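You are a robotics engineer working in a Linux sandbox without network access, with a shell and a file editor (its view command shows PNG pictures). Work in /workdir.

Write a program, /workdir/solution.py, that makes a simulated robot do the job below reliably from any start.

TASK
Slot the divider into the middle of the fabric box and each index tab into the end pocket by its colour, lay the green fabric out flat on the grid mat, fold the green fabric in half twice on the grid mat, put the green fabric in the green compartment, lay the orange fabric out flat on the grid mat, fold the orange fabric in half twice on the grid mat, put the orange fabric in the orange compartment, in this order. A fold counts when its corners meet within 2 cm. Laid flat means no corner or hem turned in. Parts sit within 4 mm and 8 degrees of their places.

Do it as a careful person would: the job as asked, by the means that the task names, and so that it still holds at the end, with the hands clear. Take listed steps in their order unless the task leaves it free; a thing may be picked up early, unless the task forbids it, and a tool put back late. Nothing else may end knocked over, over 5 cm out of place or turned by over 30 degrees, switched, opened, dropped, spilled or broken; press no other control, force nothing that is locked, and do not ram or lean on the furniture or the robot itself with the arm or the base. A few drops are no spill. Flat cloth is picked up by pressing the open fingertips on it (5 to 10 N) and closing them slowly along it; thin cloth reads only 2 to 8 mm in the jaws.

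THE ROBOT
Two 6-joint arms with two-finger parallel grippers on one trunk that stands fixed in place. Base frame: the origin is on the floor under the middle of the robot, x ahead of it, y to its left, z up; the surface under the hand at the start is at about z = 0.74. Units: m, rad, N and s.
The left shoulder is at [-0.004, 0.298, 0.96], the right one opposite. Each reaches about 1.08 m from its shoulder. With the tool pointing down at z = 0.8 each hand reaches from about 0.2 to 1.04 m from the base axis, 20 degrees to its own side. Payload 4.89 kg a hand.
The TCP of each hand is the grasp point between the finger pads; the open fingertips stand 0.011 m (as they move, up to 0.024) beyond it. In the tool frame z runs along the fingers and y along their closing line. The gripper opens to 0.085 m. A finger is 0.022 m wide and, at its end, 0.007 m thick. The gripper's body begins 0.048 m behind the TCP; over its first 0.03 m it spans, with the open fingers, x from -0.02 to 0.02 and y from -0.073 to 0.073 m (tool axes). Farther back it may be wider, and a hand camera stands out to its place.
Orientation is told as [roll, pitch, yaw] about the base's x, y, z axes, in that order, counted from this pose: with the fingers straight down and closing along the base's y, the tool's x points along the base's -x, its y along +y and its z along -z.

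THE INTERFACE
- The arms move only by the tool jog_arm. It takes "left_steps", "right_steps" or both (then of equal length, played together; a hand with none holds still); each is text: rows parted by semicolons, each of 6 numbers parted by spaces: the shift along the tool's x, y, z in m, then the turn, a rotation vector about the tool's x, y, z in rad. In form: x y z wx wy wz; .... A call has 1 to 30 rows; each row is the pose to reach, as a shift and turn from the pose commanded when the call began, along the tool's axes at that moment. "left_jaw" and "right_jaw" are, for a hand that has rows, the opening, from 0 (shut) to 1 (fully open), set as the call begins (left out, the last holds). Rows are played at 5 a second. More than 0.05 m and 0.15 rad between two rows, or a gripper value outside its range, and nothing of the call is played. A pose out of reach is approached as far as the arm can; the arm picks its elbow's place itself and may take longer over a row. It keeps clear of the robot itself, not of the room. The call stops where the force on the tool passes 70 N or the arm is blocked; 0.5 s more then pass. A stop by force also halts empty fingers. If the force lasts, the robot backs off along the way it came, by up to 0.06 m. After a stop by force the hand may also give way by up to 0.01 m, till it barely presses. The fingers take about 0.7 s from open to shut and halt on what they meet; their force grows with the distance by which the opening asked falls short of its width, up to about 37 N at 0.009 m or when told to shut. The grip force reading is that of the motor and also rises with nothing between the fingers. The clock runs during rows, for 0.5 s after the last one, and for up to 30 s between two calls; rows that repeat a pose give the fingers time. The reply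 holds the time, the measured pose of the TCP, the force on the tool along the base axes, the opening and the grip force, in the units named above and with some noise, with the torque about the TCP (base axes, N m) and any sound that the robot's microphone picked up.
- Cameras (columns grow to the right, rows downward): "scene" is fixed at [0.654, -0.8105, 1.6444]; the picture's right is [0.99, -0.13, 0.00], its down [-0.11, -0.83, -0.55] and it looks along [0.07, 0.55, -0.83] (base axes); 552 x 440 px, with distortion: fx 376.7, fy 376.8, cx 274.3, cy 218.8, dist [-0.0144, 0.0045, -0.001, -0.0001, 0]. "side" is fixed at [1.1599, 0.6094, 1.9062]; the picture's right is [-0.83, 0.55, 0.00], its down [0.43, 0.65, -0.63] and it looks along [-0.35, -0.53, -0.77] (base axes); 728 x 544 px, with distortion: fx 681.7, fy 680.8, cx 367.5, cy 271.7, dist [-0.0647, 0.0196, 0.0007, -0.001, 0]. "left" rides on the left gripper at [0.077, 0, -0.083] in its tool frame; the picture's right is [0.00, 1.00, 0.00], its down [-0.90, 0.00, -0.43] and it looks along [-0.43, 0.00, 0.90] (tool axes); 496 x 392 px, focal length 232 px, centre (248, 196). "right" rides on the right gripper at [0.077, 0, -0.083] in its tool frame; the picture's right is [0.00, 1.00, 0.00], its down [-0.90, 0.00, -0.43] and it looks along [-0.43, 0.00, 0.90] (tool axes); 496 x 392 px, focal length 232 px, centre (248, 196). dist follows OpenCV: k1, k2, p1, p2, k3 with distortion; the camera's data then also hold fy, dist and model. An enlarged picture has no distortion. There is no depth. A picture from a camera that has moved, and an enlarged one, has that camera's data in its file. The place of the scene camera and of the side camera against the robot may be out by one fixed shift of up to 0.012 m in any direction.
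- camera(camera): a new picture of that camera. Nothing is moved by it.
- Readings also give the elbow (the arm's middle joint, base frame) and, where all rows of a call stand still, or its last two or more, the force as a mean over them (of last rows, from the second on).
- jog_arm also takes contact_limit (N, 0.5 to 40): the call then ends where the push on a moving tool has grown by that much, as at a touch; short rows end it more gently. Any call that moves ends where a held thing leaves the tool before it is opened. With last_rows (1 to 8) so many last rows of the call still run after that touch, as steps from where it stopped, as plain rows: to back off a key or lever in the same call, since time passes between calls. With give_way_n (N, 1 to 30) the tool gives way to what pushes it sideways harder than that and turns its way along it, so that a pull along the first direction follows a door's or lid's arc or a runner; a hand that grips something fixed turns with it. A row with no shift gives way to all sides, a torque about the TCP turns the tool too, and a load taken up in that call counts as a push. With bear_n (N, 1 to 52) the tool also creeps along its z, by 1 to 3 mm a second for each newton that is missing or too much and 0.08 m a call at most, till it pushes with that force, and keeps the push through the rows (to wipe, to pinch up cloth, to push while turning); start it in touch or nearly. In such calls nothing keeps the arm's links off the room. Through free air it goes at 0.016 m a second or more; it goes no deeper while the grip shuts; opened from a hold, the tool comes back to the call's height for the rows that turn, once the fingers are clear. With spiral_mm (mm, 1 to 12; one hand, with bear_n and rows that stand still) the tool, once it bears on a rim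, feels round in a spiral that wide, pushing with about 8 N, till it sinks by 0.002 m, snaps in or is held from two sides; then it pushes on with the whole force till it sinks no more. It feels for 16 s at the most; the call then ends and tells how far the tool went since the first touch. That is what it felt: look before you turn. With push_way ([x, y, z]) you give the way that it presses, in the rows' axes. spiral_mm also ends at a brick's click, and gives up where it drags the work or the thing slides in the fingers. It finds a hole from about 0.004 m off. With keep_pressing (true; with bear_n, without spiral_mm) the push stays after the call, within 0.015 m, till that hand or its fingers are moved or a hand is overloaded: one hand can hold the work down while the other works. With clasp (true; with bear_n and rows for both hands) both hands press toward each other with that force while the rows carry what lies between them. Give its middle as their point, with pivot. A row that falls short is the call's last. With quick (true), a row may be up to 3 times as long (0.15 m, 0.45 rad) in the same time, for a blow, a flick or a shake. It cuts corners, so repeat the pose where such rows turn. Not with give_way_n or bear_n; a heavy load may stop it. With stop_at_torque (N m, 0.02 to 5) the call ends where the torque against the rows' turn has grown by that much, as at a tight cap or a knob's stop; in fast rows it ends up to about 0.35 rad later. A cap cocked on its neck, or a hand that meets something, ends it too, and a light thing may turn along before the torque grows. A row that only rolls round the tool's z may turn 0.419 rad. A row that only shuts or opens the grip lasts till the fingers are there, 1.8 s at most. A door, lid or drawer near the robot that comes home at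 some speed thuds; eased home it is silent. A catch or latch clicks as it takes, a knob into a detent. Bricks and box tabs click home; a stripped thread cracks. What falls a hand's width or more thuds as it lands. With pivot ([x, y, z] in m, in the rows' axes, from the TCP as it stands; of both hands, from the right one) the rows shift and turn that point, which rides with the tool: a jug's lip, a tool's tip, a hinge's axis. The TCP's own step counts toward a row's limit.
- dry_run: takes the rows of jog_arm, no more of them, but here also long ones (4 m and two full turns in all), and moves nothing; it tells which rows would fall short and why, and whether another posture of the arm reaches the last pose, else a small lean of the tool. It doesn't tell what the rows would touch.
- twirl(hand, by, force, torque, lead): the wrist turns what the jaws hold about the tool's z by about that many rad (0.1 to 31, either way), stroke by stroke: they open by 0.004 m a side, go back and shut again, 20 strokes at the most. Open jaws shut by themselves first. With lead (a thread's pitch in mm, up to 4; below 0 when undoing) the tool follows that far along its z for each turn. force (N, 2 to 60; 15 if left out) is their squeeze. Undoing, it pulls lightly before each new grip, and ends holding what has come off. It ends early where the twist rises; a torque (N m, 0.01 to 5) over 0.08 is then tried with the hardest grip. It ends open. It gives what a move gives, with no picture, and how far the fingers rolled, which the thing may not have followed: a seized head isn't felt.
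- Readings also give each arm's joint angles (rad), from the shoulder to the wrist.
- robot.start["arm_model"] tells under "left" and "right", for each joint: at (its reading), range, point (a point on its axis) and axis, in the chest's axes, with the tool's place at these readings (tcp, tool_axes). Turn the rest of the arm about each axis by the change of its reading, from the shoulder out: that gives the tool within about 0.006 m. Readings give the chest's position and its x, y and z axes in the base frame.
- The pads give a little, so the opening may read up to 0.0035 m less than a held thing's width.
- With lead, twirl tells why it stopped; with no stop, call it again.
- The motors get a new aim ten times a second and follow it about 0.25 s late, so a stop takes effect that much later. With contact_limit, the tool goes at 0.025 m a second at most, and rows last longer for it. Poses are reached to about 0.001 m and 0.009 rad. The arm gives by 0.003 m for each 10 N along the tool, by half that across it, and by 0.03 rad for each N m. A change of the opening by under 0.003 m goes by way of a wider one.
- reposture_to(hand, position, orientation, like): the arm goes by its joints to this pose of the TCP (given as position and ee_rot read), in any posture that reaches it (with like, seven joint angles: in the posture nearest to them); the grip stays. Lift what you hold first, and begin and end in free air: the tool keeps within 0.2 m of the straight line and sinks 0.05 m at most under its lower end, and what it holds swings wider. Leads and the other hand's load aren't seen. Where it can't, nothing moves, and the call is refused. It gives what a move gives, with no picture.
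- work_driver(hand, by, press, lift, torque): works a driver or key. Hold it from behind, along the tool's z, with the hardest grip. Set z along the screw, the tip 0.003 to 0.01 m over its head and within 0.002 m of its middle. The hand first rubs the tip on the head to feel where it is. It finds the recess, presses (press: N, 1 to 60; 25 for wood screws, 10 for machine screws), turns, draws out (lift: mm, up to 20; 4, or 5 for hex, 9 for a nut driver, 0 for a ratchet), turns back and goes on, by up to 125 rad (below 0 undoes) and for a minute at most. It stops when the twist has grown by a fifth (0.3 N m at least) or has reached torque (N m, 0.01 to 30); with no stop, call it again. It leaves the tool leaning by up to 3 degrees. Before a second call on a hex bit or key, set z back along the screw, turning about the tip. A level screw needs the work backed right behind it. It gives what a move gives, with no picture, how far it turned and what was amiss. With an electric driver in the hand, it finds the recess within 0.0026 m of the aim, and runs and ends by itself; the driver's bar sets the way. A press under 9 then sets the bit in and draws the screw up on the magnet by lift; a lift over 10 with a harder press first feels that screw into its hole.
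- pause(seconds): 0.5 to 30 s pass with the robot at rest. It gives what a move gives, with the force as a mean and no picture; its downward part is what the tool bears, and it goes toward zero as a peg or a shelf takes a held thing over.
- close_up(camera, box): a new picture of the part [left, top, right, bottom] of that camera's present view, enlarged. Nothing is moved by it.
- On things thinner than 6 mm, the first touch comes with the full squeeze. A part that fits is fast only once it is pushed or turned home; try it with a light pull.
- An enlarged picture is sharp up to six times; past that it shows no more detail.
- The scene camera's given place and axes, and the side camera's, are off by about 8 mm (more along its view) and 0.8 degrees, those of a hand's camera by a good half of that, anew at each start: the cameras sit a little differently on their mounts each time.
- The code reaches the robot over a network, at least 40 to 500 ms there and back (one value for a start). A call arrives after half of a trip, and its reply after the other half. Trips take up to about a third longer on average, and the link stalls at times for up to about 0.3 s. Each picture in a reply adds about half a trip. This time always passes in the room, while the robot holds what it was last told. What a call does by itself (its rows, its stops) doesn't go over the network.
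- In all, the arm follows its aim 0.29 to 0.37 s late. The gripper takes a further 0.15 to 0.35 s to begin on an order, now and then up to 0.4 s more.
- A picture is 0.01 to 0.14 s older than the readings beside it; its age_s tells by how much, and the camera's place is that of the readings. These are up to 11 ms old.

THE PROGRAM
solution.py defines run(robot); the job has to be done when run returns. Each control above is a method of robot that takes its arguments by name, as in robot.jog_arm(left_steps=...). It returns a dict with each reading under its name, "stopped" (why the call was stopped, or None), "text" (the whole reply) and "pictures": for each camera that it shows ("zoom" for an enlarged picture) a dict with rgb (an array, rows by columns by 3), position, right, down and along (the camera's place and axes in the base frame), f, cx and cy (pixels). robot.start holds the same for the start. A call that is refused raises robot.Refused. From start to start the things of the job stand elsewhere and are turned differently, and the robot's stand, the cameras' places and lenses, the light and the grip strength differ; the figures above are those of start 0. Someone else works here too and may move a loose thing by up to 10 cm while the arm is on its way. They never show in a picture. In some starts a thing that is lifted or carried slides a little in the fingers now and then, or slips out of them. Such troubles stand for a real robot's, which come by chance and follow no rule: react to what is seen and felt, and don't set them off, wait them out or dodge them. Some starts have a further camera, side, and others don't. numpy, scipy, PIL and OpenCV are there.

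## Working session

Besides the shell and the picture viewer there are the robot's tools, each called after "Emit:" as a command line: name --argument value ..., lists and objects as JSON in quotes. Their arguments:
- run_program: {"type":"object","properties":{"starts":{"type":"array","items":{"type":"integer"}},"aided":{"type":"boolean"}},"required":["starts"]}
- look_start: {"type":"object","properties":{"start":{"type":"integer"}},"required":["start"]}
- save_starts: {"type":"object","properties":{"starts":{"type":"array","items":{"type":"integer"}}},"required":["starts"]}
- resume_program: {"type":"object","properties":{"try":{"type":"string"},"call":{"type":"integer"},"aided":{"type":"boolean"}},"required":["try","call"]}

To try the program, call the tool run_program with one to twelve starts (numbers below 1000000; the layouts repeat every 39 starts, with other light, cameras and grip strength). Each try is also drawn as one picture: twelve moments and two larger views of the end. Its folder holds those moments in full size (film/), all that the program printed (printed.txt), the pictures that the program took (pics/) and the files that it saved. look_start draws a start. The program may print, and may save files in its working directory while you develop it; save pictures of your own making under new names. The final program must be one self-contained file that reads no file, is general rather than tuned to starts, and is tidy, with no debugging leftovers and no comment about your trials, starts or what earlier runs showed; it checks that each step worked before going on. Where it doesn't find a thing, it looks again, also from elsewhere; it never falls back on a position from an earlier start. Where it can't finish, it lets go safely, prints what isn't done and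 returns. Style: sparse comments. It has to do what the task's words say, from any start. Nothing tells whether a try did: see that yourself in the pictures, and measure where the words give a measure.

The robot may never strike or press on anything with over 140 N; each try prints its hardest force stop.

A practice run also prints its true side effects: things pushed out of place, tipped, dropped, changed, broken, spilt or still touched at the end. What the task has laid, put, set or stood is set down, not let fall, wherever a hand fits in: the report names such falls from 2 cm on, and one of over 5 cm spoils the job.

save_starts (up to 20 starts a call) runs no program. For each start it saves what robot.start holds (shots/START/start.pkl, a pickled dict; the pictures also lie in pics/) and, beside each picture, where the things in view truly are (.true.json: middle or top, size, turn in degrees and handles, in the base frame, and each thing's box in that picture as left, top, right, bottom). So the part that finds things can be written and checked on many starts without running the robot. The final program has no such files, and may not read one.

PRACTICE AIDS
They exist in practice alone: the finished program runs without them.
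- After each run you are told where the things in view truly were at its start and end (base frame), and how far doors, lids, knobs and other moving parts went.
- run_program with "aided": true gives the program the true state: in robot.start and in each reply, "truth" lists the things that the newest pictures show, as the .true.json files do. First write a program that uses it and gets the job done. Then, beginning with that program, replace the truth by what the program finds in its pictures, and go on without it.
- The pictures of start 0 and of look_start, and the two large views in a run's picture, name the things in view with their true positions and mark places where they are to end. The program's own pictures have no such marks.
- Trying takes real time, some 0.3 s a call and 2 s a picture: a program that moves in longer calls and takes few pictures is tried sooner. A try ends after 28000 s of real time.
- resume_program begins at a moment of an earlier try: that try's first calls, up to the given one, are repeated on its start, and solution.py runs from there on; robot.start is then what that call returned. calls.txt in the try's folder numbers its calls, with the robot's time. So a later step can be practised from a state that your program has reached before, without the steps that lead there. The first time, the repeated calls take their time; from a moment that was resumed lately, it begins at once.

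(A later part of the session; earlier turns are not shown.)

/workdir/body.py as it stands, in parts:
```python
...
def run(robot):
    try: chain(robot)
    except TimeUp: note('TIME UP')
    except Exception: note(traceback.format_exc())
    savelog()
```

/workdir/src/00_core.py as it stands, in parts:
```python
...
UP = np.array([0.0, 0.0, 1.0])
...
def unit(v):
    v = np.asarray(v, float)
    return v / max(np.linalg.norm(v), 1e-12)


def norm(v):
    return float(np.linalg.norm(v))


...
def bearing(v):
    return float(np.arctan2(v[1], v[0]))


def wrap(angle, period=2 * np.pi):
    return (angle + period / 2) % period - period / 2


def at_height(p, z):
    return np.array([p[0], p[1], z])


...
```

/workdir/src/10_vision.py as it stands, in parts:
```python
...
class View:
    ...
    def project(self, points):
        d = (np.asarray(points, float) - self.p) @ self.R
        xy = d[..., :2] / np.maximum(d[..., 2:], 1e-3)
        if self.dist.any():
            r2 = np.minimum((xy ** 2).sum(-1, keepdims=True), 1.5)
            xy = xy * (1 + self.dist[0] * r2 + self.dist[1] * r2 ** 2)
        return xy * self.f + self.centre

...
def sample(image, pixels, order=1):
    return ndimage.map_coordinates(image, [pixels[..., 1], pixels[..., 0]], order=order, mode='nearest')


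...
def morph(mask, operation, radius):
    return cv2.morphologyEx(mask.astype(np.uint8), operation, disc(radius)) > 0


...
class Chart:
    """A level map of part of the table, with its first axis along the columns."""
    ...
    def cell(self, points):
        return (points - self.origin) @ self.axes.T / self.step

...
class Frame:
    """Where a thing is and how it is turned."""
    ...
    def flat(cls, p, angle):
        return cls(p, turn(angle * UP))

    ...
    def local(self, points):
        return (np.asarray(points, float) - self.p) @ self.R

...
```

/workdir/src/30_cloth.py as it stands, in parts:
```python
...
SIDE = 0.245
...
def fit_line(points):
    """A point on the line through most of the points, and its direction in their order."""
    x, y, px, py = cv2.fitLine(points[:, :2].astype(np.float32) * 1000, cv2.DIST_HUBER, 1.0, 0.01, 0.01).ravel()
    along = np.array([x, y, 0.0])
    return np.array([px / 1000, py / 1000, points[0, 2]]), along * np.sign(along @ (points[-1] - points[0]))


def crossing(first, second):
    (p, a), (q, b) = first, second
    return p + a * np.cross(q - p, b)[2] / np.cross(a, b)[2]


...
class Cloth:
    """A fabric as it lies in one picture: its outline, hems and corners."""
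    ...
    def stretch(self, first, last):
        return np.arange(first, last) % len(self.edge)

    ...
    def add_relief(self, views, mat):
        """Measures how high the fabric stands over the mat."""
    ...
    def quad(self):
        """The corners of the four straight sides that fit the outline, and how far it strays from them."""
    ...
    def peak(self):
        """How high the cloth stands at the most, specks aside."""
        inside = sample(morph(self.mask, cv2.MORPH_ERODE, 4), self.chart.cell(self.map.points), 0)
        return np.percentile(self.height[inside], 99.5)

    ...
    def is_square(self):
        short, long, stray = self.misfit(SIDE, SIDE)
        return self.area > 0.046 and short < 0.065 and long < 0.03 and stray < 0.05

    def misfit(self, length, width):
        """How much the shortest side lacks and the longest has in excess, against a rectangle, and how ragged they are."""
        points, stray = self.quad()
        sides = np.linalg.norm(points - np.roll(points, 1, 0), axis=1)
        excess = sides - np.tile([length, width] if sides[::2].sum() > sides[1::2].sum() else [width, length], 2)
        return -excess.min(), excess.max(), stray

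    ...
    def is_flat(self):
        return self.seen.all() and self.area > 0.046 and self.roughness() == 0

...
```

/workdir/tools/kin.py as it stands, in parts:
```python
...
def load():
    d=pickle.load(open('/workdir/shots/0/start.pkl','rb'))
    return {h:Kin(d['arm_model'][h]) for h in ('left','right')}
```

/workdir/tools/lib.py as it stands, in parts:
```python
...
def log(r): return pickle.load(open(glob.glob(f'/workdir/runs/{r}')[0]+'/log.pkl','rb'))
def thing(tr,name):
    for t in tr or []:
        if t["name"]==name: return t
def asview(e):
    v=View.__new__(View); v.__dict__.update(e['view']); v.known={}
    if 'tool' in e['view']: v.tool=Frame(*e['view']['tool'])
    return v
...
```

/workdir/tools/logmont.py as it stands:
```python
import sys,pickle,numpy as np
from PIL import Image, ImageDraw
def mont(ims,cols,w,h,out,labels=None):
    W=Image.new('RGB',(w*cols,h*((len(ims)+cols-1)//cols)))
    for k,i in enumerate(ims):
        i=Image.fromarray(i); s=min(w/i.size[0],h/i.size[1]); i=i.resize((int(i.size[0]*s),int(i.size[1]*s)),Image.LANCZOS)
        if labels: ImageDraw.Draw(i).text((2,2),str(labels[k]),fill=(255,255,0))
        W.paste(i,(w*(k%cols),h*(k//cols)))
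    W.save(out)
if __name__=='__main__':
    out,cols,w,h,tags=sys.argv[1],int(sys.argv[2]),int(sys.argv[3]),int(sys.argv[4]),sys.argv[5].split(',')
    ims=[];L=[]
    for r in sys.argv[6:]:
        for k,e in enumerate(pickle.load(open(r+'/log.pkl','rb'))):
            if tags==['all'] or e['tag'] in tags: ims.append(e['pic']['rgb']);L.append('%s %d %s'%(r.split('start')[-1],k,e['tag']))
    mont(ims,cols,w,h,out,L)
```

```bash
cd /workdir && cat tools/t_two.py tools/fakerun.py | head -120; for s in 100 103 110; do echo == $s; grep -v -E "inspect|register|gauge|lower|gripped|last look|box |closed|taut" runs/024_start$s/notes.txt | cut -c1-150; done
```

```text
from lib import *
note=mark=lambda *a,**k:None
class R_:
    def __init__(s,n): s.start=start(n)
def mk(n):
    cell=Cell(R_(n)); F=Frame; cell.mat=F.flat([.725,-.226,.74],np.radians(-9)); cell.box=F.flat([.805,.055,.74],np.radians(-9)); cell.brink=.19
    for k in SEATS: cell.parts[k]=cell.box.holding(F.flat(SEATS[k],np.pi/2))
    return cell
if __name__=='__main__':
  cell=mk(0); f=Fabric(cell,'green'); b=cell.body
  print(b.arms['left'].hand_length, b.arms['left'].points)
  for half in (.047,.04):
    for ang in np.radians([-90,-75,-60,-45,-30,0,30,45,60,75,90]):
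        E=f.on_mat(-.02,0,ang); out=[]
        for tilt in (0,.1,.2,.3,.38,.5):
            best=-1
            for sides in itertools.product((1,-1),repeat=2):
                P={h:E.place([0,v,0]) for h,v in zip(HANDS,(half,-half))}; poses={}
                for sd,h in zip(sides,HANDS):
                    away=-np.sign((P[h]-E.p)@leaning(sd*E.R[:,0])[:,0]); poses[h]=Grip(b.arms[h],P[h],E.R[:,0],sd,tilt*away).start()
                if None not in poses.values() and all(cell.clear(*p) for p in poses.values()): best=max(best,b.room(poses))
            out.append(best)
        print(half,round(np.degrees(ang)),(np.array(out)*1000).round())
import sys,os; sys.path.insert(0,'/workdir/tools')
from fake import *
os.makedirs('/tmp/fk',exist_ok=True); os.chdir('/tmp/fk')
for n in map(int,sys.argv[1:]):
    if os.path.exists('notes.txt'): os.remove('notes.txt')
    G={}; exec(compile(open('/workdir/solution.py').read(),'sol','exec'),G); G['START']=n
    f=Fake(n); f.green=n%2==0; f._n=7
    f.scenes=[(-.06,-.26,1,.05,.05,1) if f.green else (.1,-.33,-1.3,.05,.05,1),(-.03,-.02,.78 if n%4<2 else 2.36,.122,.122,0),(0,0,.5+n,.122,.122,.2),(.05,.0,.15,.122,.122,1),(0,0,.15,.122,.122,1),(-.02,.0,.1,.061,.122,1),(-.07 if f.green else .06,.02,0,.061,.061,1)]
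    cell=G['Cell'](f); F=G['Frame']; cell.mat=F.flat([.725,-.226,.74],np.radians(-9)); cell.box=F.flat([.805,.055,.74],np.radians(-9)); cell.brink=.19
    for k in G['SEATS']: cell.parts[k]=cell.box.holding(F.flat(G['SEATS'][k],np.pi/2))
    cell.racks={'brown':F.flat([.97,-.267,.746],np.radians(-123))}
    cell.find_box=lambda v=():None
    fab=G['Fabric'](cell,'green' if f.green else 'orange')
    sh=fab.shift
    def shift(c,s):
        sh(c,s); f.k+=f.k==3
    fab.shift=shift
    ir=fab.iron
    def iron(c):
        k=f.k; ir(c); f.k=k
    fab.iron=iron
    cnt=[0]
    class C:
        def __init__(s,v,c,fl): s.middle=fl.p; cnt[0]+=1
        def is_neat(s): return True
    R=G['Contents']; G['Contents']=lambda *a:(R(*a),C(*a))[1]
    try:
        fab.put_away(); fab.fetch_back(fab.floor().p)
    except Exception:
        import traceback; traceback.print_exc()
    print(os.popen("grep -v -E 'closed|pull' notes.txt | cut -c1-200 | head -50").read())
== 100
[5 9 #0] table 0.7395
[14 27 #5] mat [ 0.7233 -0.227   0.7395] -8.88838021433205 [-0.0007 -0.0007 -0.001   0.0021  0.002  -0.0002] 0.1901568005840197 {'right': array([1.026
[31 74 #10] TROUBLE the divider is not in the fingers
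[115 247 #31] RIGID DONE
[125 266 #36] cloth 0.0160
[125 266 #36] pair 1.26/1.26 n1  -1.0 t0.4 [-0.11 -0.2 ]e0.54 [-0.05 -0.33]C0.44
[142 319 #36] OFF left 0.0086 0.014 None
[148 327 #39] cloth 0.0365
[148 327 #39] pair 2.30/2.30 n1 hem 1.0 t0.2 [-0.03  0.07]d0.56 [0.11 0.  ]C0.96
[172 388 #42] cloth 0.0546 [24. -1. 12. 10.] [239. 234. 237. 204. 337. 309.  11.] 
[172 388 #42] flaw [0.02 0.09] 22 0
[183 426 #42] flaw [-0.08  0.01] 9 0
[201 459 #46] cloth 0.0565 [11. -5. 23.  7.] [239. 243. 243. 204. 339. 317.  10.] 
[201 459 #46] shift [-0.02  -0.036  0.   ] 1.04
[212 483 #49] cloth 0.0565 [ 9. -4. 20.  7.] [203. 240. 240. 243. 317. 338.  10.] 
[212 483 #49] pair 2.90/2.90 n1 hem -1.0 t0.2 [-0.11 -0.07]C0.97 [ 0.09 -0.09]C0.99
[235 542 #52] cloth 0.0561 [16.  0. 20. 10.] [236. 241. 245. 204. 336. 318.  10.] 
[235 542 #52] flaw [0.06 0.07] 28 0
[252 576 #55] cloth 0.0565 [14. -0. 17.  9.] [235. 243. 248. 204. 337. 319.  10.] 
[252 576 #55] flaw [0.09 0.11] 24 0
[271 621 #59] cloth 0.0553 [19. -2. 21.  8.] [235. 241. 229. 213. 334. 314.  11.] 
[271 621 #59] shift [-0.059 -0.056  0.   ] 1.39
[282 643 #62] cloth 0.0560 [14. -2. 21.  9.] [213. 231. 241. 231. 313. 334.  12.] 
[282 643 #62] pair 2.88/2.88 n1 hem -1.0 t0.2 [-0.11 -0.07]C0.95 [ 0.08 -0.09]C0.99
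[287 662 #62] OFF left 0.0057 0.003 stopped in row 2 (right hand): the held thing left the tool; the commanded pose is now the measured one
[287 662 #62] OFF right 0.0041 0.001 stopped in row 2 (right hand): the held thing left the tool; the commanded pose is now the measured one
[292 676 #62] TROUBLE the pinch missed the green fabric
[298 685 #65] cloth 0.0569 [13. -2. 21.  8.] [213. 236. 240. 233. 315. 336.  10.] 
[298 685 #65] flaw [-0.07  0.07] 24 0
[314 717 #68] cloth 0.0571 [12. -1. 21.  9.] [215. 238. 237. 235. 317. 336.  10.] 
[314 717 #68] pair 2.89/2.89 n1 hem -1.0 t0.2 [-0.12 -0.07]C0.99 [ 0.07 -0.09]C0.96
[337 776 #71] cloth 0.0567 [16.  2. 21.  9.] [233. 242. 235. 210. 337. 313.  12.] 
[337 776 #71] flaw [0.06 0.06] 27 0
[353 808 #74] cloth 0.0571 [16.  2. 23.  8.] [234. 242. 236. 212. 338. 314.   9.] 
[353 808 #74] shift [0.001 0.015 0.   ] 1.56
[364 831 #77] cloth 0.0566 [17.  2. 24.  9.] [210. 233. 240. 236. 313. 335.  10.] 
[364 831 #77] pair 2.81/2.81 n1 hem -1.0 t0.2 [-0.11 -0.08]C0.93 [ 0.09 -0.09]C0.96
[387 890 #80] cloth 0.0551 [33.  5. 23. 12.] [233. 221. 236. 216. 338. 303.  13.] 
[387 890 #80] flaw [0.05 0.06] 27 0
[397 913 #80] flaw [-0.06 -0.01] 8 0
[413 947 #83] cloth 0.0564 [21.  1. 23.  9.] [238. 227. 235. 214. 338. 308.  13.] 
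[413 947 #83] flaw [0.05 0.07] 28 0
[423 971 #83] flaw [-0.08 -0.11] 8 28
[437 1000 #86] cloth 0.0576 [11.  3. 22.  6.] [235. 240. 237. 215. 340. 315.   8.] 
[437 1000 #86] TIME UP
== 103
[5 8 #0] table 0.7396
[14 22 #5] mat [ 0.7253 -0.2242  0.7396] -8.759829689777849 [ 0.0035  0.0001 -0.0054 -0.0088  0.0071 -0.0093] 0.19029162888090279 {'right': array([1.1
[22 40 #9] draw green 0.013000000000000001 0.24
[101 176 #27] RIGID DONE
[111 190 #32] cloth 0.0159
[111 190 #32] pair 1.17/1.17 n1  -1.0 t0.4 [-0.11 -0.19]e0.50 [-0.04 -0.32]C0.39
[135 243 #35] cloth 0.0363
[135 243 #35] pair 2.45/2.45 n1 hem 1.0 t0.0 [-0.05  0.08]C0.63 [ 0.08 -0.04]C0.93
[140 260 #35] OFF left 0.0066 0.002 stopped in row 2 (left hand): the held thing left the tool; the commanded pose is now the measured one
[140 260 #35] OFF right 0.0068 0.002 stopped in row 2 (left hand): the held thing left the tool; the commanded pose is now the measured one
[145 267 #35] TROUBLE the pinch missed the green fabric
[151 276 #38] cloth 0.0407
[151 276 #38] pair 2.64/2.64 n1 hem 1.0 t0.0 [-0.04  0.1 ]C0.75 [ 0.1  -0.02]C0.98
[177 332 #42] cloth 0.0552 [21. -4. 21. 14.] [240. 240. 197. 231. 342. 298.  19.] 
[177 332 #42] flaw [0.07 0.12] 33 0
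[187 352 #42] flaw [ 0.12 -0.03] 8 0
[205 380 #46] cloth 0.0575 [10. -2.  8.  8.] [239. 241. 235. 241. 343. 334.  10.] FLAT
[205 380 #46] shift [-0.036 -0.029  0.   ] -0.21
[216 396 #49] cloth 0.0576 [ 6. -5.  7.  8.] [243. 240. 232. 240. 342. 333.  11.] FLAT
[232 430 #52] FOLD1 green [116. 102.] [ 6.  6. 11. 14.] True
[248 458 #55] FOLD2 green [212.  76. 119. 151. 173.] [ 4. 73. 40. 30.] False
[248 458 #55] pair 1.47/1.71 n5  -1.0 t0.4 [-0.02  0.06]C0.72 [-0.08 -0.08]e0.53
[272 512 #58] cloth 0.0406
[272 512 #58] pair 2.57/2.57 n1 hem 1.0 t0.0 [-0.02  0.16]C0.83 [ 0.06 -0.02]C1.00
[295 564 #61] cloth 0.0572 [19.  3.  6. 12.] [236. 240. 241. 221. 330. 334.  17.] 
[295 564 #61] flaw [-0.06  0.14] 11 0
[295 564 #61] flaw [0.1  0.06] 10 30
[295 564 #61] flaw [0.08 0.13] 9 38
[311 591 #64] cloth 0.0584 [ 9. -1.  8.  6.] [238. 235. 243. 237. 330. 344.  10.] 
[311 591 #64] flaw [0.15 0.14] 14 0
[311 591 #64] flaw [0.15 0.13] 14 0
[311 591 #64] flaw [-0.06  0.15] 12 0
[311 591 #64] flaw [ 0.06 -0.07] 6 14
[325 612 #68] cloth 0.0579 [10.  1. 13.  7.] [236. 241. 242. 233. 331. 342.  11.] 
[325 612 #68] shift [-0.047 -0.032  0.   ] 1.60
[336 630 #71] cloth 0.0578 [11. -0.  8.  7.] [235. 236. 233. 242. 341. 327.  10.] 
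[336 630 #71] pair 3.04/3.04 n1 hem 1.0 t0.2 [-0.1  0.1]C0.98 [0.1  0.08]C0.94
[359 681 #74] cloth 0.0590 [7. 4. 7. 9.] [237. 239. 242. 237. 333. 342.  10.] FLAT
[375 715 #77] FOLD1 green [116. 111.] [ 7.  4.  4. 17.] True
[391 745 #80] FOLD2 green [172. 122. 122. 115. 121.] [ 0.  3.  6. 18.] True
[403 769 #82] STOWED green [170. 108. 120. 129. 121.] (array([-1., -7.,  5.]), array([-3., -5.,  9.]), 0.766) [ 2. -3.  8.]
[413 782 #87] cloth 0.0179
[413 782 #87] hang [ 0.09 -0.4 ] 0.58 False
[422 799 #87] TROUBLE the pinch missed the orange fabric
[428 806 #90] cloth 0.0189
[428 806 #90] hang [ 0.1  -0.42] 0.52 True
[450 852 #93] cloth 0.0219
[450 852 #93] pair 1.88/1.88 n1  1.0 t0.0 [0.03 0.06]C0.96 [-0.05 -0.13]C0.51
[473 904 #96] cloth 0.0395
[473 904 #96] pair 2.70/2.70 n1 hem -1.0 t0.2 [-0.07 -0.01]C0.98 [ 0.07 -0.13]C0.82
[496 950 #99] cloth 0.0556 [20.  6.  8. 10.] [242. 235. 225. 240. 325. 341.  16.] 
[496 950 #99] TIME UP
== 110
[5 8 #0] table 0.7395
[14 23 #5] mat [ 0.7255 -0.2235  0.7395] -9.101342803019529 [-0.0028  0.0001 -0.0028 -0.0043 -0.0049 -0.003 ] 0.18980514173212618 {'right': array([1.0
[88 163 #24] RIGID DONE
[98 178 #29] cloth 0.0160
[98 178 #29] pair 1.25/1.25 n1  -1.0 t0.4 [-0.11 -0.2 ]e0.50 [-0.04 -0.33]C0.46
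[121 227 #32] cloth 0.0415
[121 227 #32] pair 2.50/2.50 n1 hem 1.0 t0.0 [-0.05  0.08]C0.87 [ 0.09 -0.06]C0.85
[144 276 #35] cloth 0.0562 [18. -3.  8. 11.] [243. 242. 232. 223. 340. 323.  13.] 
[144 276 #35] flaw [0.06 0.09] 13 38
[154 297 #35] flaw [ 0.1  -0.04] 13 0
[160 305 #38] cloth 0.0579 [ 9. -2.  6.  7.] [242. 238. 243. 241. 341. 341.   9.] FLAT
[176 340 #41] FOLD1 green [120. 121.] [ 3.  2.  3. 14.] True
[192 367 #44] FOLD2 green [172. 122. 122. 118. 120.] [-1.  3.  5. 18.] True
[204 394 #46] STOWED green [174. 116. 121. 131. 121.] (array([1., 5., 5.]), array([-1.,  7.,  7.]), 0.762) [0. 8. 8.]
[214 408 #51] cloth 0.0179
[214 408 #51] hang [ 0.1 -0.4] 0.62 False
[236 453 #54] cloth 0.0280
[236 453 #54] pair 1.87/1.87 n1 hem 1.0 t0.2 [-0.06  0.08]C0.62 [ 0.01 -0.02]d0.60
[260 510 #57] cloth 0.0550 [ 9. -0. 46. 10.] [216. 256. 168. 234. 279. 339.  15.] 
[260 510 #57] flaw [ 0.05 -0.02] 53 0
[270 533 #57] flaw [-0.11  0.07] 30 0
[280 552 #57] flaw [0.04 0.09] 10 0
[296 583 #60] cloth 0.0550 [14.  2. 44.  6.] [216. 253. 167. 236. 277. 339.   8.] 
[296 583 #60] shift [-0.014 -0.013  0.   ] -1.83
[307 605 #63] cloth 0.0547 [13.  2. 43.  7.] [253. 167. 237. 215. 339. 277.   8.] 
[307 605 #63] pair 2.78/2.78 n1 hem 1.0 t0.2 [-0.11  0.09]C1.02 [0.06 0.09]C0.75
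[331 662 #66] cloth 0.0571 [18. -0. 20.  9.] [242. 238. 215. 234. 321. 336.  11.] 
[331 662 #66] flaw [ 0.08 -0.06] 29 0
[347 687 #69] cloth 0.0584 [12.  0.  5.  6.] [241. 235. 235. 238. 333. 338.  21.] 
[347 687 #69] flaw [ 0.11 -0.09] 17 0
[363 715 #72] cloth 0.0585 [12. -1.  4.  7.] [242. 236. 237. 239. 335. 338.  19.] 
[363 715 #72] flaw [ 0.11 -0.09] 14 0
[379 742 #75] cloth 0.0589 [11.  0.  4.  6.] [242. 238. 239. 239. 339. 338.  18.] FLAT
[395 778 #78] FOLD1 orange [115. 116.] [ 5.  6.  3. 11.] True
[411 808 #81] FOLD2 orange [168. 124. 119. 115. 112.] [ 4.  7.  9. 30.] True
[423 833 #83] STOWED orange [169. 122. 113. 133. 110.] (array([-12.,   5.,   7.]), array([-10.,   7.,  13.]), 0.773) [-15.   9.   8.]
[423 833 #83] ALL DONE
```

```bash
cd /workdir/tools && cat > flats.py <<'E'
from lib import *
# flats.py run... : measures of all square surveys, cached with a picture
MT=Frame.flat([.725,-.226,.7396],np.radians(-9))
def build(lg,k):
    e=lg[k]; v=asview(e); t=thing(e['truth'],e['colour']+' fabric'); near=at_height(t['centre'],.7416)
    c=Cloth(v,e['colour'],near,free=lambda p:MT.local(p)[...,1]<.19); c.add_relief([asview(x) for x in lg[k:k+3]],MT); return c,v,t
if __name__=='__main__':
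  out=[]
  for r in sys.argv[1:]:
    for d in sorted(glob.glob(f'/workdir/runs/{r}_start*')):
        lg=log(os.path.basename(d))
        for k,e in enumerate(lg):
            if e.get('folds')!=0: continue
            try: c,v,t=build(lg,k)
            except Exception as x: continue
            if not c.is_square(): continue
            q=c.quad()[0]; ch=Chart(at_height(q.mean(0),.742),(.145,.145),.0006,wrap(bearing(q[1]-q[0]),np.pi/2))
            im=cv2.remap(v.rgb,v.project(ch.points).astype(np.float32),None,cv2.INTER_LINEAR); im=np.clip(im*(170/max(np.percentile(im,85),60)),0,255).astype(np.uint8)
            del c.ink; c.chart.points=None
            out.append((d.split('/')[-1].replace('_start','/')+'/%d'%k,c,im,ch.origin,ch.axes,t))
  pickle.dump(out,open('/tmp/flats_%s.pkl'%sys.argv[1],'wb')); print(len(out))
E
time python3 flats.py 024
```

```text
129
real	2m32.586s
user	2m30.025s
sys	0m4.230s
```

```bash
cd /workdir/tools && cat > flats2.py <<'E'
from lib import *
D=pickle.load(open('/tmp/flats_024.pkl','rb'))
def meas(c):
    q=c.quad()[0]; lines=[(a,unit(b-a)) for a,b in zip(q,np.roll(q,-1,0))]
    side=np.min([np.abs(np.cross(c.edge-p,a)[:,2]) for p,a in lines],axis=0).max()
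    dist=np.linalg.norm(c.edge[:,None]-q,axis=2).min(0)
    ins=sample(morph(c.mask,cv2.MORPH_ERODE,2),c.chart.cell(c.map.points),0)
    ch=[np.percentile(c.height[ins&(np.linalg.norm(c.map.points-p,axis=2)<.025+d)],90) for p,d in zip(q,dist)]
    return np.r_[c.misfit(SIDE,SIDE)[:2],side,dist.max(),max(ch),c.peak()]*1000,int(dist.argmax()),int(np.argmax(ch))
if __name__=='__main__':
  ims=[];L=[]
  for n,c,im,o,ax,t in D:
    m,i,j=meas(c)
    if m[0]<22 and m[3]<15 and m[2]<13:
        tc=np.array(t['corners']); print(n,'%.4f'%c.area,m.round(),c.is_flat(),'top %.0f'%((t['top_z']-.74)*1000),'cz',((tc[:,2]-.74)*1000).round())
        q=c.quad()[0]; x,y=(q[i]-o)@ax.T/.0006; ims.append(cv2.getRectSubPix(im,(130,130),(float(np.clip(x,65,im.shape[1]-65)),float(np.clip(y,65,im.shape[0]-65))))); L.append((m[3],'%s %.0f h%.0f'%(n[4:],m[3],m[4])))
  order=np.argsort([-l[0] for l in L])[:48]
  mont([ims[i] for i in order],12,160,160,'/workdir/view/a.png',[L[i][1] for i in order])
E
python3 flats2.py
```

```text
024/101/41 0.0566 [18.  4.  8. 10. 10.  8.] False top 11 cz [0. 3. 5. 7.]
024/101/44 0.0569 [17.  4.  8.  9. 12.  8.] False top 12 cz [ 0.  3. 12.  7.]
024/101/47 0.0574 [15.  2.  7.  7.  4.  6.] False top 9 cz [0. 3. 0. 7.]
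024/101/50 0.0566 [19.  1.  8.  8.  7. 10.] False top 13 cz [3. 0. 7. 8.]
024/101/53 0.0570 [ 9. -3.  8.  7.  4.  7.] False top 9 cz [3. 0. 7. 1.]
024/101/56 0.0576 [12.  1.  9.  7.  4.  7.] False top 9 cz [3. 0. 7. 1.]
024/101/59 0.0577 [10.  2. 10.  5.  4.  7.] False top 9 cz [3. 0. 7. 1.]
024/101/62 0.0578 [11. -2.  6.  5.  4.  8.] True top 10 cz [5. 0. 7. 1.]
024/102/35 0.0575 [12. -3. 11. 14.  7.  9.] False top 12 cz [0. 2. 1. 1.]
024/102/38 0.0580 [12.  1.  6.  6.  5.  7.] True top 7 cz [0. 2. 1. 5.]
024/102/41 0.0577 [11. -2.  6.  6.  4.  7.] True top 8 cz [0. 2. 1. 3.]
024/102/44 0.0582 [ 9. -1.  6.  5.  5.  6.] True top 7 cz [0. 2. 1. 4.]
024/102/66 0.0552 [20. -1.  8. 13.  5. 10.] False top 10 cz [0. 3. 0. 0.]
024/102/69 0.0557 [13. -7.  4.  3.  4.  8.] False top 11 cz [0. 4. 0. 0.]
024/102/72 0.0567 [13. -6.  4.  3.  4.  7.] False top 8 cz [0. 4. 0. 0.]
024/102/75 0.0562 [12. -2.  5.  4.  5. 10.] True top 9 cz [0. 3. 0. 0.]
024/102/78 0.0573 [ 8. -4.  3.  4.  4.  6.] True top 8 cz [0. 3. 0. 0.]
024/102/96 0.0567 [10. -3.  8.  9.  6.  8.] False top 12 cz [0. 0. 4. 1.]
024/102/99 0.0583 [ 8. -1.  5.  6.  3.  6.] True top 9 cz [0. 0. 2. 1.]
024/103/43 0.0575 [10. -2.  8.  8.  5.  8.] True top 10 cz [0. 1. 0. 0.]
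024/103/46 0.0576 [ 6. -5.  7.  7.  6.  8.] True top 11 cz [0. 1. 0. 0.]
024/103/58 0.0572 [19.  3.  7.  9.  7. 12.] False top 17 cz [ 0.  0.  4. 10.]
024/103/61 0.0584 [ 9. -1.  7.  9. 27.  6.] False top 10 cz [ 0.  0.  4. 10.]
024/103/65 0.0581 [10.  1.  6.  8.  6.  7.] True top 11 cz [ 0.  0.  5. 10.]
024/103/68 0.0578 [11. -0.  8. 10.  6.  7.] False top 10 cz [10.  0.  0.  4.]
024/103/71 0.0590 [7. 4. 6. 8. 6. 9.] True top 10 cz [0. 0. 6. 8.]
024/103/96 0.0556 [20.  6.  8.  6. 13.  9.] False top 16 cz [6. 0. 1. 6.]
024/104/33 0.0572 [11.  2. 10. 11.  5.  7.] False top 9 cz [0. 1. 2. 3.]
024/104/36 0.0576 [10. -4.  5.  5.  5.  6.] True top 7 cz [0. 1. 3. 0.]
024/104/39 0.0573 [11. -1.  5.  6.  4.  6.] True top 9 cz [0. 1. 3. 0.]
024/104/67 0.0569 [16.  2.  6.  8. 19. 14.] False top 19 cz [2. 5. 9. 8.]
024/104/70 0.0579 [12. -1.  7.  8.  8.  8.] False top 10 cz [2. 5. 2. 8.]
024/104/73 0.0580 [12.  0.  7.  9.  9.  8.] True top 10 cz [2. 5. 2. 8.]
024/104/76 0.0580 [11.  1.  7. 11.  9.  9.] True top 10 cz [2. 0. 1. 8.]
024/104/91 0.0556 [16. -1.  6.  8. 10. 10.] False top 12 cz [0. 4. 4. 0.]
024/105/48 0.0561 [17. -1.  8.  8.  6.  9.] False top 10 cz [0. 3. 0. 2.]
024/105/51 0.0566 [14.  1.  6.  6.  3.  9.] False top 8 cz [0. 2. 0. 2.]
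024/105/54 0.0570 [11.  1.  6.  6.  3.  8.] True top 8 cz [0. 3. 0. 2.]
024/105/57 0.0566 [17.  1.  6.  5.  4.  9.] False top 11 cz [0. 3. 0. 2.]
024/105/60 0.0563 [19.  1.  6.  6.  3.  9.] False top 9 cz [2. 0. 2. 0.]
024/105/63 0.0581 [13.  3.  5.  7.  5.  8.] False top 9 cz [3. 0. 1. 0.]
024/105/66 0.0584 [11.  0.  4.  6.  4.  7.] False top 8 cz [3. 0. 1. 0.]
024/105/70 0.0586 [12.  1.  3.  4.  5.  8.] True top 9 cz [3. 0. 1. 0.]
024/105/73 0.0584 [11. -1.  4.  5.  5.  7.] True top 9 cz [3. 0. 1. 0.]
024/106/37 0.0575 [12. -2. 11. 12.  8.  9.] False top 12 cz [ 0.  1.  1. 10.]
024/106/40 0.0581 [ 8. -1.  7.  8.  5.  6.] True top 9 cz [0. 1. 1. 9.]
024/106/43 0.0580 [ 9. -2.  9.  7.  5.  6.] False top 9 cz [0. 1. 1. 9.]
024/106/46 0.0584 [6. 0. 6. 7. 5. 5.] True top 9 cz [0. 1. 2. 9.]
024/106/80 0.0565 [17.  2.  8. 11.  8.  9.] False top 11 cz [ 6.  4. 10.  0.]
024/106/83 0.0570 [21. -0. 10. 15.  8.  8.] False top 10 cz [ 5.  5. 10.  0.]
024/106/86 0.0585 [10.  1.  6.  8.  8.  7.] True top 12 cz [ 0. 12.  0.  5.]
024/107/54 0.0560 [19. -1. 10.  5. 27. 24.] False top 27 cz [ 1.  0.  0. 26.]
024/107/57 0.0556 [17. -3. 11.  6. 31. 31.] False top 37 cz [ 0.  0.  0. 37.]
024/107/60 0.0549 [19. -2. 11.  6.  5. 10.] False top 11 cz [0. 1. 0. 0.]
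024/107/63 0.0566 [16. -2. 11.  7.  5.  8.] False top 10 cz [0. 1. 0. 0.]
024/107/66 0.0572 [11. -1. 10.  7.  5.  9.] False top 10 cz [0. 1. 0. 0.]
024/107/69 0.0573 [14.  1. 10.  6.  4.  8.] False top 10 cz [0. 1. 0. 0.]
024/107/72 0.0572 [14.  4.  7.  6.  4.  7.] False top 9 cz [1. 0. 0. 0.]
024/107/75 0.0578 [13.  3.  6.  5.  4.  6.] False top 7 cz [1. 0. 0. 0.]
024/107/78 0.0579 [12.  2.  7.  5.  4.  6.] False top 7 cz [1. 0. 0. 0.]
024/107/81 0.0578 [12.  2.  6.  5.  4.  6.] True top 7 cz [1. 0. 0. 0.]
024/107/93 0.0580 [8. 1. 4. 6. 7. 8.] True top 13 cz [13.  9.  1.  2.]
024/108/35 0.0576 [11. -0.  6.  8.  6.  7.] True top 14 cz [ 0.  1.  5. 14.]
024/108/38 0.0579 [ 8. -1.  9.  6.  9.  7.] False top 14 cz [ 0.  1.  5. 14.]
024/108/41 0.0581 [10. -1.  5.  7.  5.  7.] True top 9 cz [0. 1. 5. 4.]
024/108/56 0.0584 [ 6. -1.  9. 13.  5.  6.] False top 7 cz [1. 0. 1. 0.]
024/108/59 0.0587 [ 7.  1.  9. 13.  5.  6.] False top 7 cz [0. 0. 1. 1.]
024/108/62 0.0586 [ 7.  1.  9. 13.  5.  6.] False top 7 cz [0. 0. 1. 2.]
024/108/65 0.0586 [ 8.  1.  9. 13.  5.  6.] False top 7 cz [0. 0. 1. 2.]
024/108/68 0.0581 [11. -1.  9. 13.  5.  7.] False top 10 cz [2. 0. 0. 1.]
024/108/71 0.0582 [10. -0.  7.  4.  7.  7.] True top 9 cz [1. 0. 4. 8.]
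024/109/48 0.0553 [20. -5.  7. 10. 12. 10.] False top 13 cz [ 1.  5.  2. 13.]
024/109/51 0.0561 [14. -3.  7.  9.  6.  7.] False top 11 cz [ 0.  6.  2. 10.]
024/109/54 0.0564 [15. -4.  7.  6.  6.  8.] False top 10 cz [ 0.  0.  2. 10.]
024/109/57 0.0570 [18. -2.  7.  5.  6.  8.] False top 10 cz [ 0.  0.  2. 10.]
024/109/60 0.0578 [12.  0.  5.  7.  8.  8.] False top 9 cz [0. 0. 2. 8.]
024/109/63 0.0578 [10. -2.  4.  4.  7.  8.] False top 9 cz [0. 0. 2. 6.]
024/109/67 0.0580 [11. -1.  5.  4.  8.  9.] True top 10 cz [0. 0. 1. 6.]
024/109/70 0.0580 [12. -1.  5.  5.  7.  8.] True top 9 cz [0. 0. 1. 6.]
024/110/32 0.0562 [19. -3.  6.  6. 10. 11.] False top 13 cz [0. 1. 1. 0.]
024/110/35 0.0580 [ 9. -2.  7.  4.  5.  7.] False top 9 cz [0. 1. 1. 1.]
024/110/66 0.0584 [13. -0.  5.  7. 17.  6.] False top 21 cz [ 0.  0. 21.  0.]
024/110/69 0.0585 [12. -1.  4.  5. 17.  7.] False top 19 cz [ 0.  0. 19.  0.]
024/110/72 0.0589 [11.  0.  3.  5. 14.  6.] True top 18 cz [ 0.  0. 18.  0.]
024/111/32 0.0570 [ 8. -5.  7.  8.  6.  6.] True top 8 cz [0. 1. 2. 0.]
024/111/59 0.0561 [18. -4.  5.  6.  6.  9.] False top 12 cz [0. 2. 2. 0.]
024/111/62 0.0562 [14. -1.  7.  9.  6. 10.] False top 11 cz [0. 2. 2. 0.]
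024/111/66 0.0570 [12. -5.  5.  4.  5.  8.] False top 10 cz [0. 2. 2. 0.]
024/111/70 0.0566 [13. -6.  5.  5.  5.  8.] False top 10 cz [0. 2. 2. 0.]
024/111/74 0.0564 [13. -6.  4.  3.  5.  9.] False top 10 cz [0. 2. 2. 0.]
024/111/77 0.0567 [13. -5.  5.  3.  8. 10.] False top 12 cz [0. 0. 2. 2.]
024/111/80 0.0580 [ 8. -1.  6.  6.  8.  7.] True top 9 cz [0. 2. 2. 0.]
```

View /workdir/view/a.png

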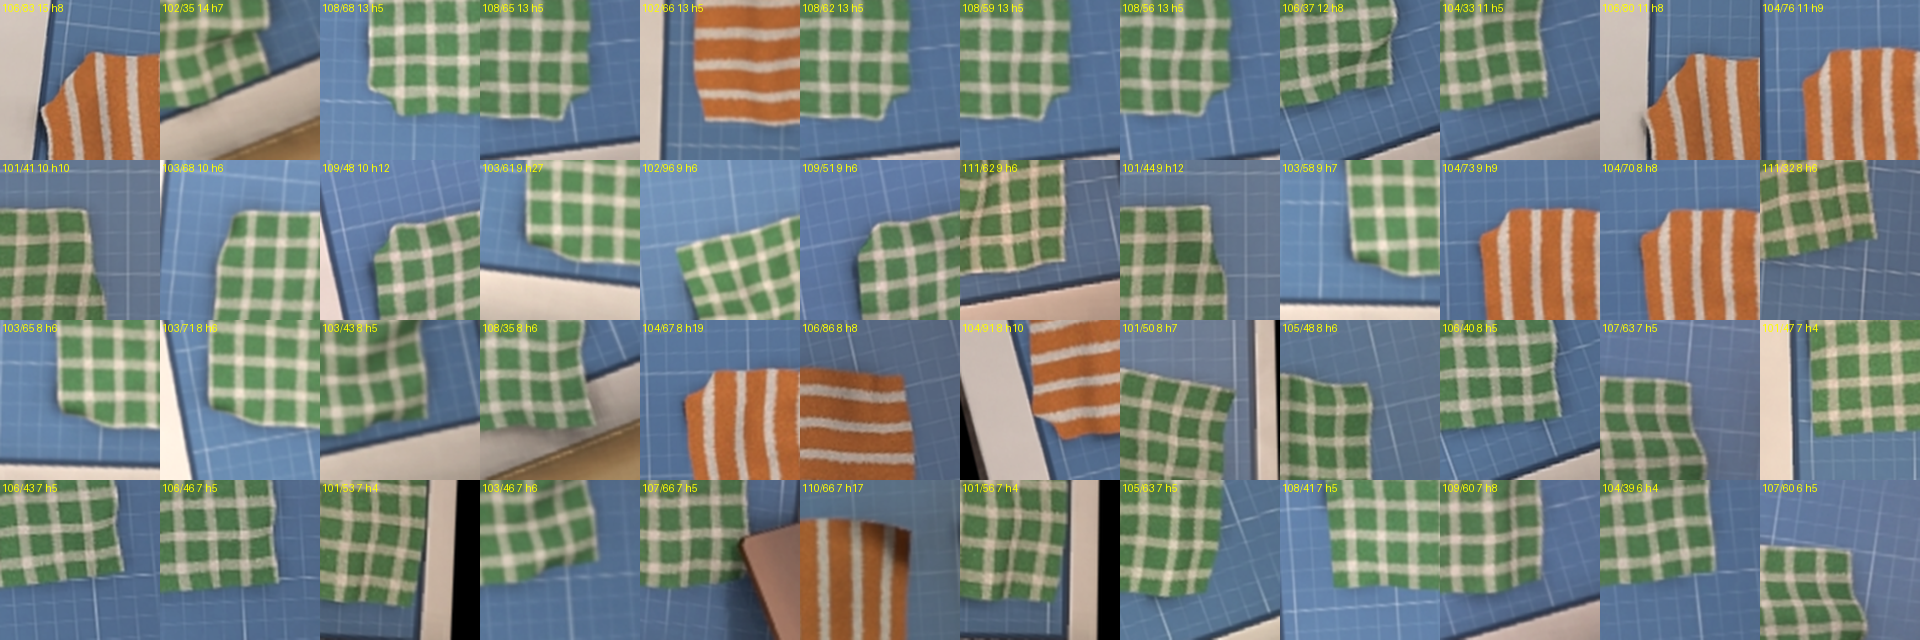

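```bash
cd /workdir/tools && cat > flats3.py <<'E'
from flats2 import *
def local(c):
    out=[]
    for p in c.quad()[0]:
        i=int(np.linalg.norm(c.edge-p,axis=1).argmin())
        lines=[fit_line(c.edge[c.stretch(i+a,i+b)]) for a,b in((-55,-16),(16,55))]
        tip=crossing(*lines); inward=unit(lines[1][1]-lines[0][1])
        near=c.edge[c.stretch(i-16,i+17)]
        # sharpness of the tip
        sh=max(norm(c.edge[c.stretch(k-8,k-7)][0]+c.edge[c.stretch(k+8,k+9)][0]-2*c.edge[k%len(c.edge)])/.016 for k in range(i-5,i+6))
        out.append((np.linalg.norm(near-tip,axis=1).min()*1000,sh))
    return np.array(out)
ims=[];L=[]
for n,c,im,o,ax,t in D:
    m,i,j=meas(c)
    if m[0]<22 and m[3]<15 and m[2]<13:
        l=local(c); q=c.quad()[0]; dist=np.linalg.norm(c.edge[:,None]-q,axis=2).min(0)*1000
        for i in range(4):
            x,y=(q[i]-o)@ax.T/.0006; ims.append(cv2.getRectSubPix(im,(130,130),(float(np.clip(x,65,im.shape[1]-65)),float(np.clip(y,65,im.shape[0]-65))))); L.append((l[i,0],'%s %.1f %.2f d%.0f'%(n[5:],l[i,0],l[i,1],dist[i])))
order=np.argsort([-l[0] for l in L])[:60]
mont([ims[i] for i in order],12,160,160,'/workdir/view/a.png',[L[i][1] for i in order])
print(np.percentile([l[0] for l in L],[10,50,75,85,90]))
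E
python3 flats3.py
```

```text
[0.5037 2.3682 3.5612 4.3908 5.3515]
```

View /workdir/view/a.png

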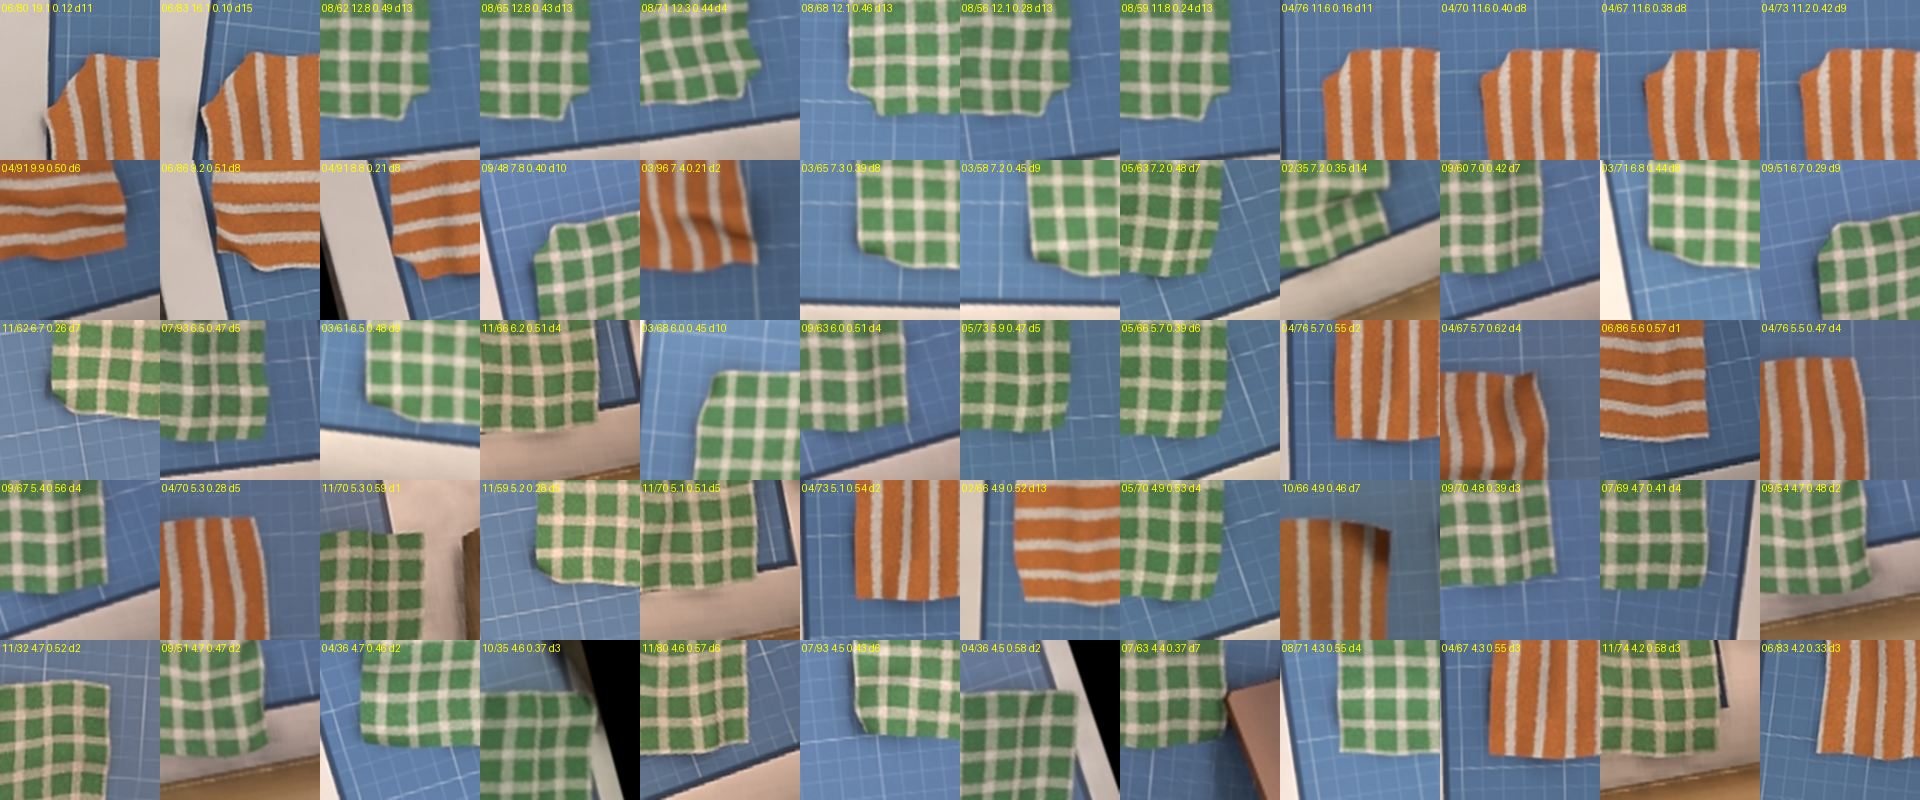

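```bash
cd /workdir/tools && cat > ears.py <<'E'
from lib import *
MT=Frame.flat([.725,-.226,.74],np.radians(-9)); ims=[];L=[]
for s,ks in (('104',(61,64,67,70,73,76)),('103',(55,58,61,65,68,71)),('108',(50,53,56,59,68,71)),('106',(71,74,77,80,83,86))):
    lg=log('024_start'+s)
    for k in ks:
        e=lg[k]; v=asview(e); ch=Chart(at_height(MT.p,.742),(.19,.19),.001,np.radians(-9))
        im=cv2.remap(v.rgb,v.project(ch.points).astype(np.float32),None,cv2.INTER_LINEAR); im=np.clip(im*(170/max(np.percentile(im,85),60)),0,255).astype(np.uint8)
        for p,d in e.get('grips',[]):
            w=np.cross(UP,d)*.011
            for sg in(1,-1): cv2.line(im,*(tuple(int(x) for x in ch.cell(p+sg*d*.02+t*w)) for t in(1,-1)),(255,0,255),2)
        for a,b,d,inw in e.get('strokes',[]):
            P=lambda p:tuple(int(x) for x in ch.cell(p)); cv2.arrowedLine(im,P(b),P(d),(255,255,0),1); cv2.circle(im,P(a),3,(255,255,0),-1)
        ims.append(im[::-1]); L.append('%s/%d %s'%(s,k,e['tag']))
mont(ims,6,320,320,'/workdir/view/a.png',L)
E
python3 ears.py
```

```text
(no output)
```

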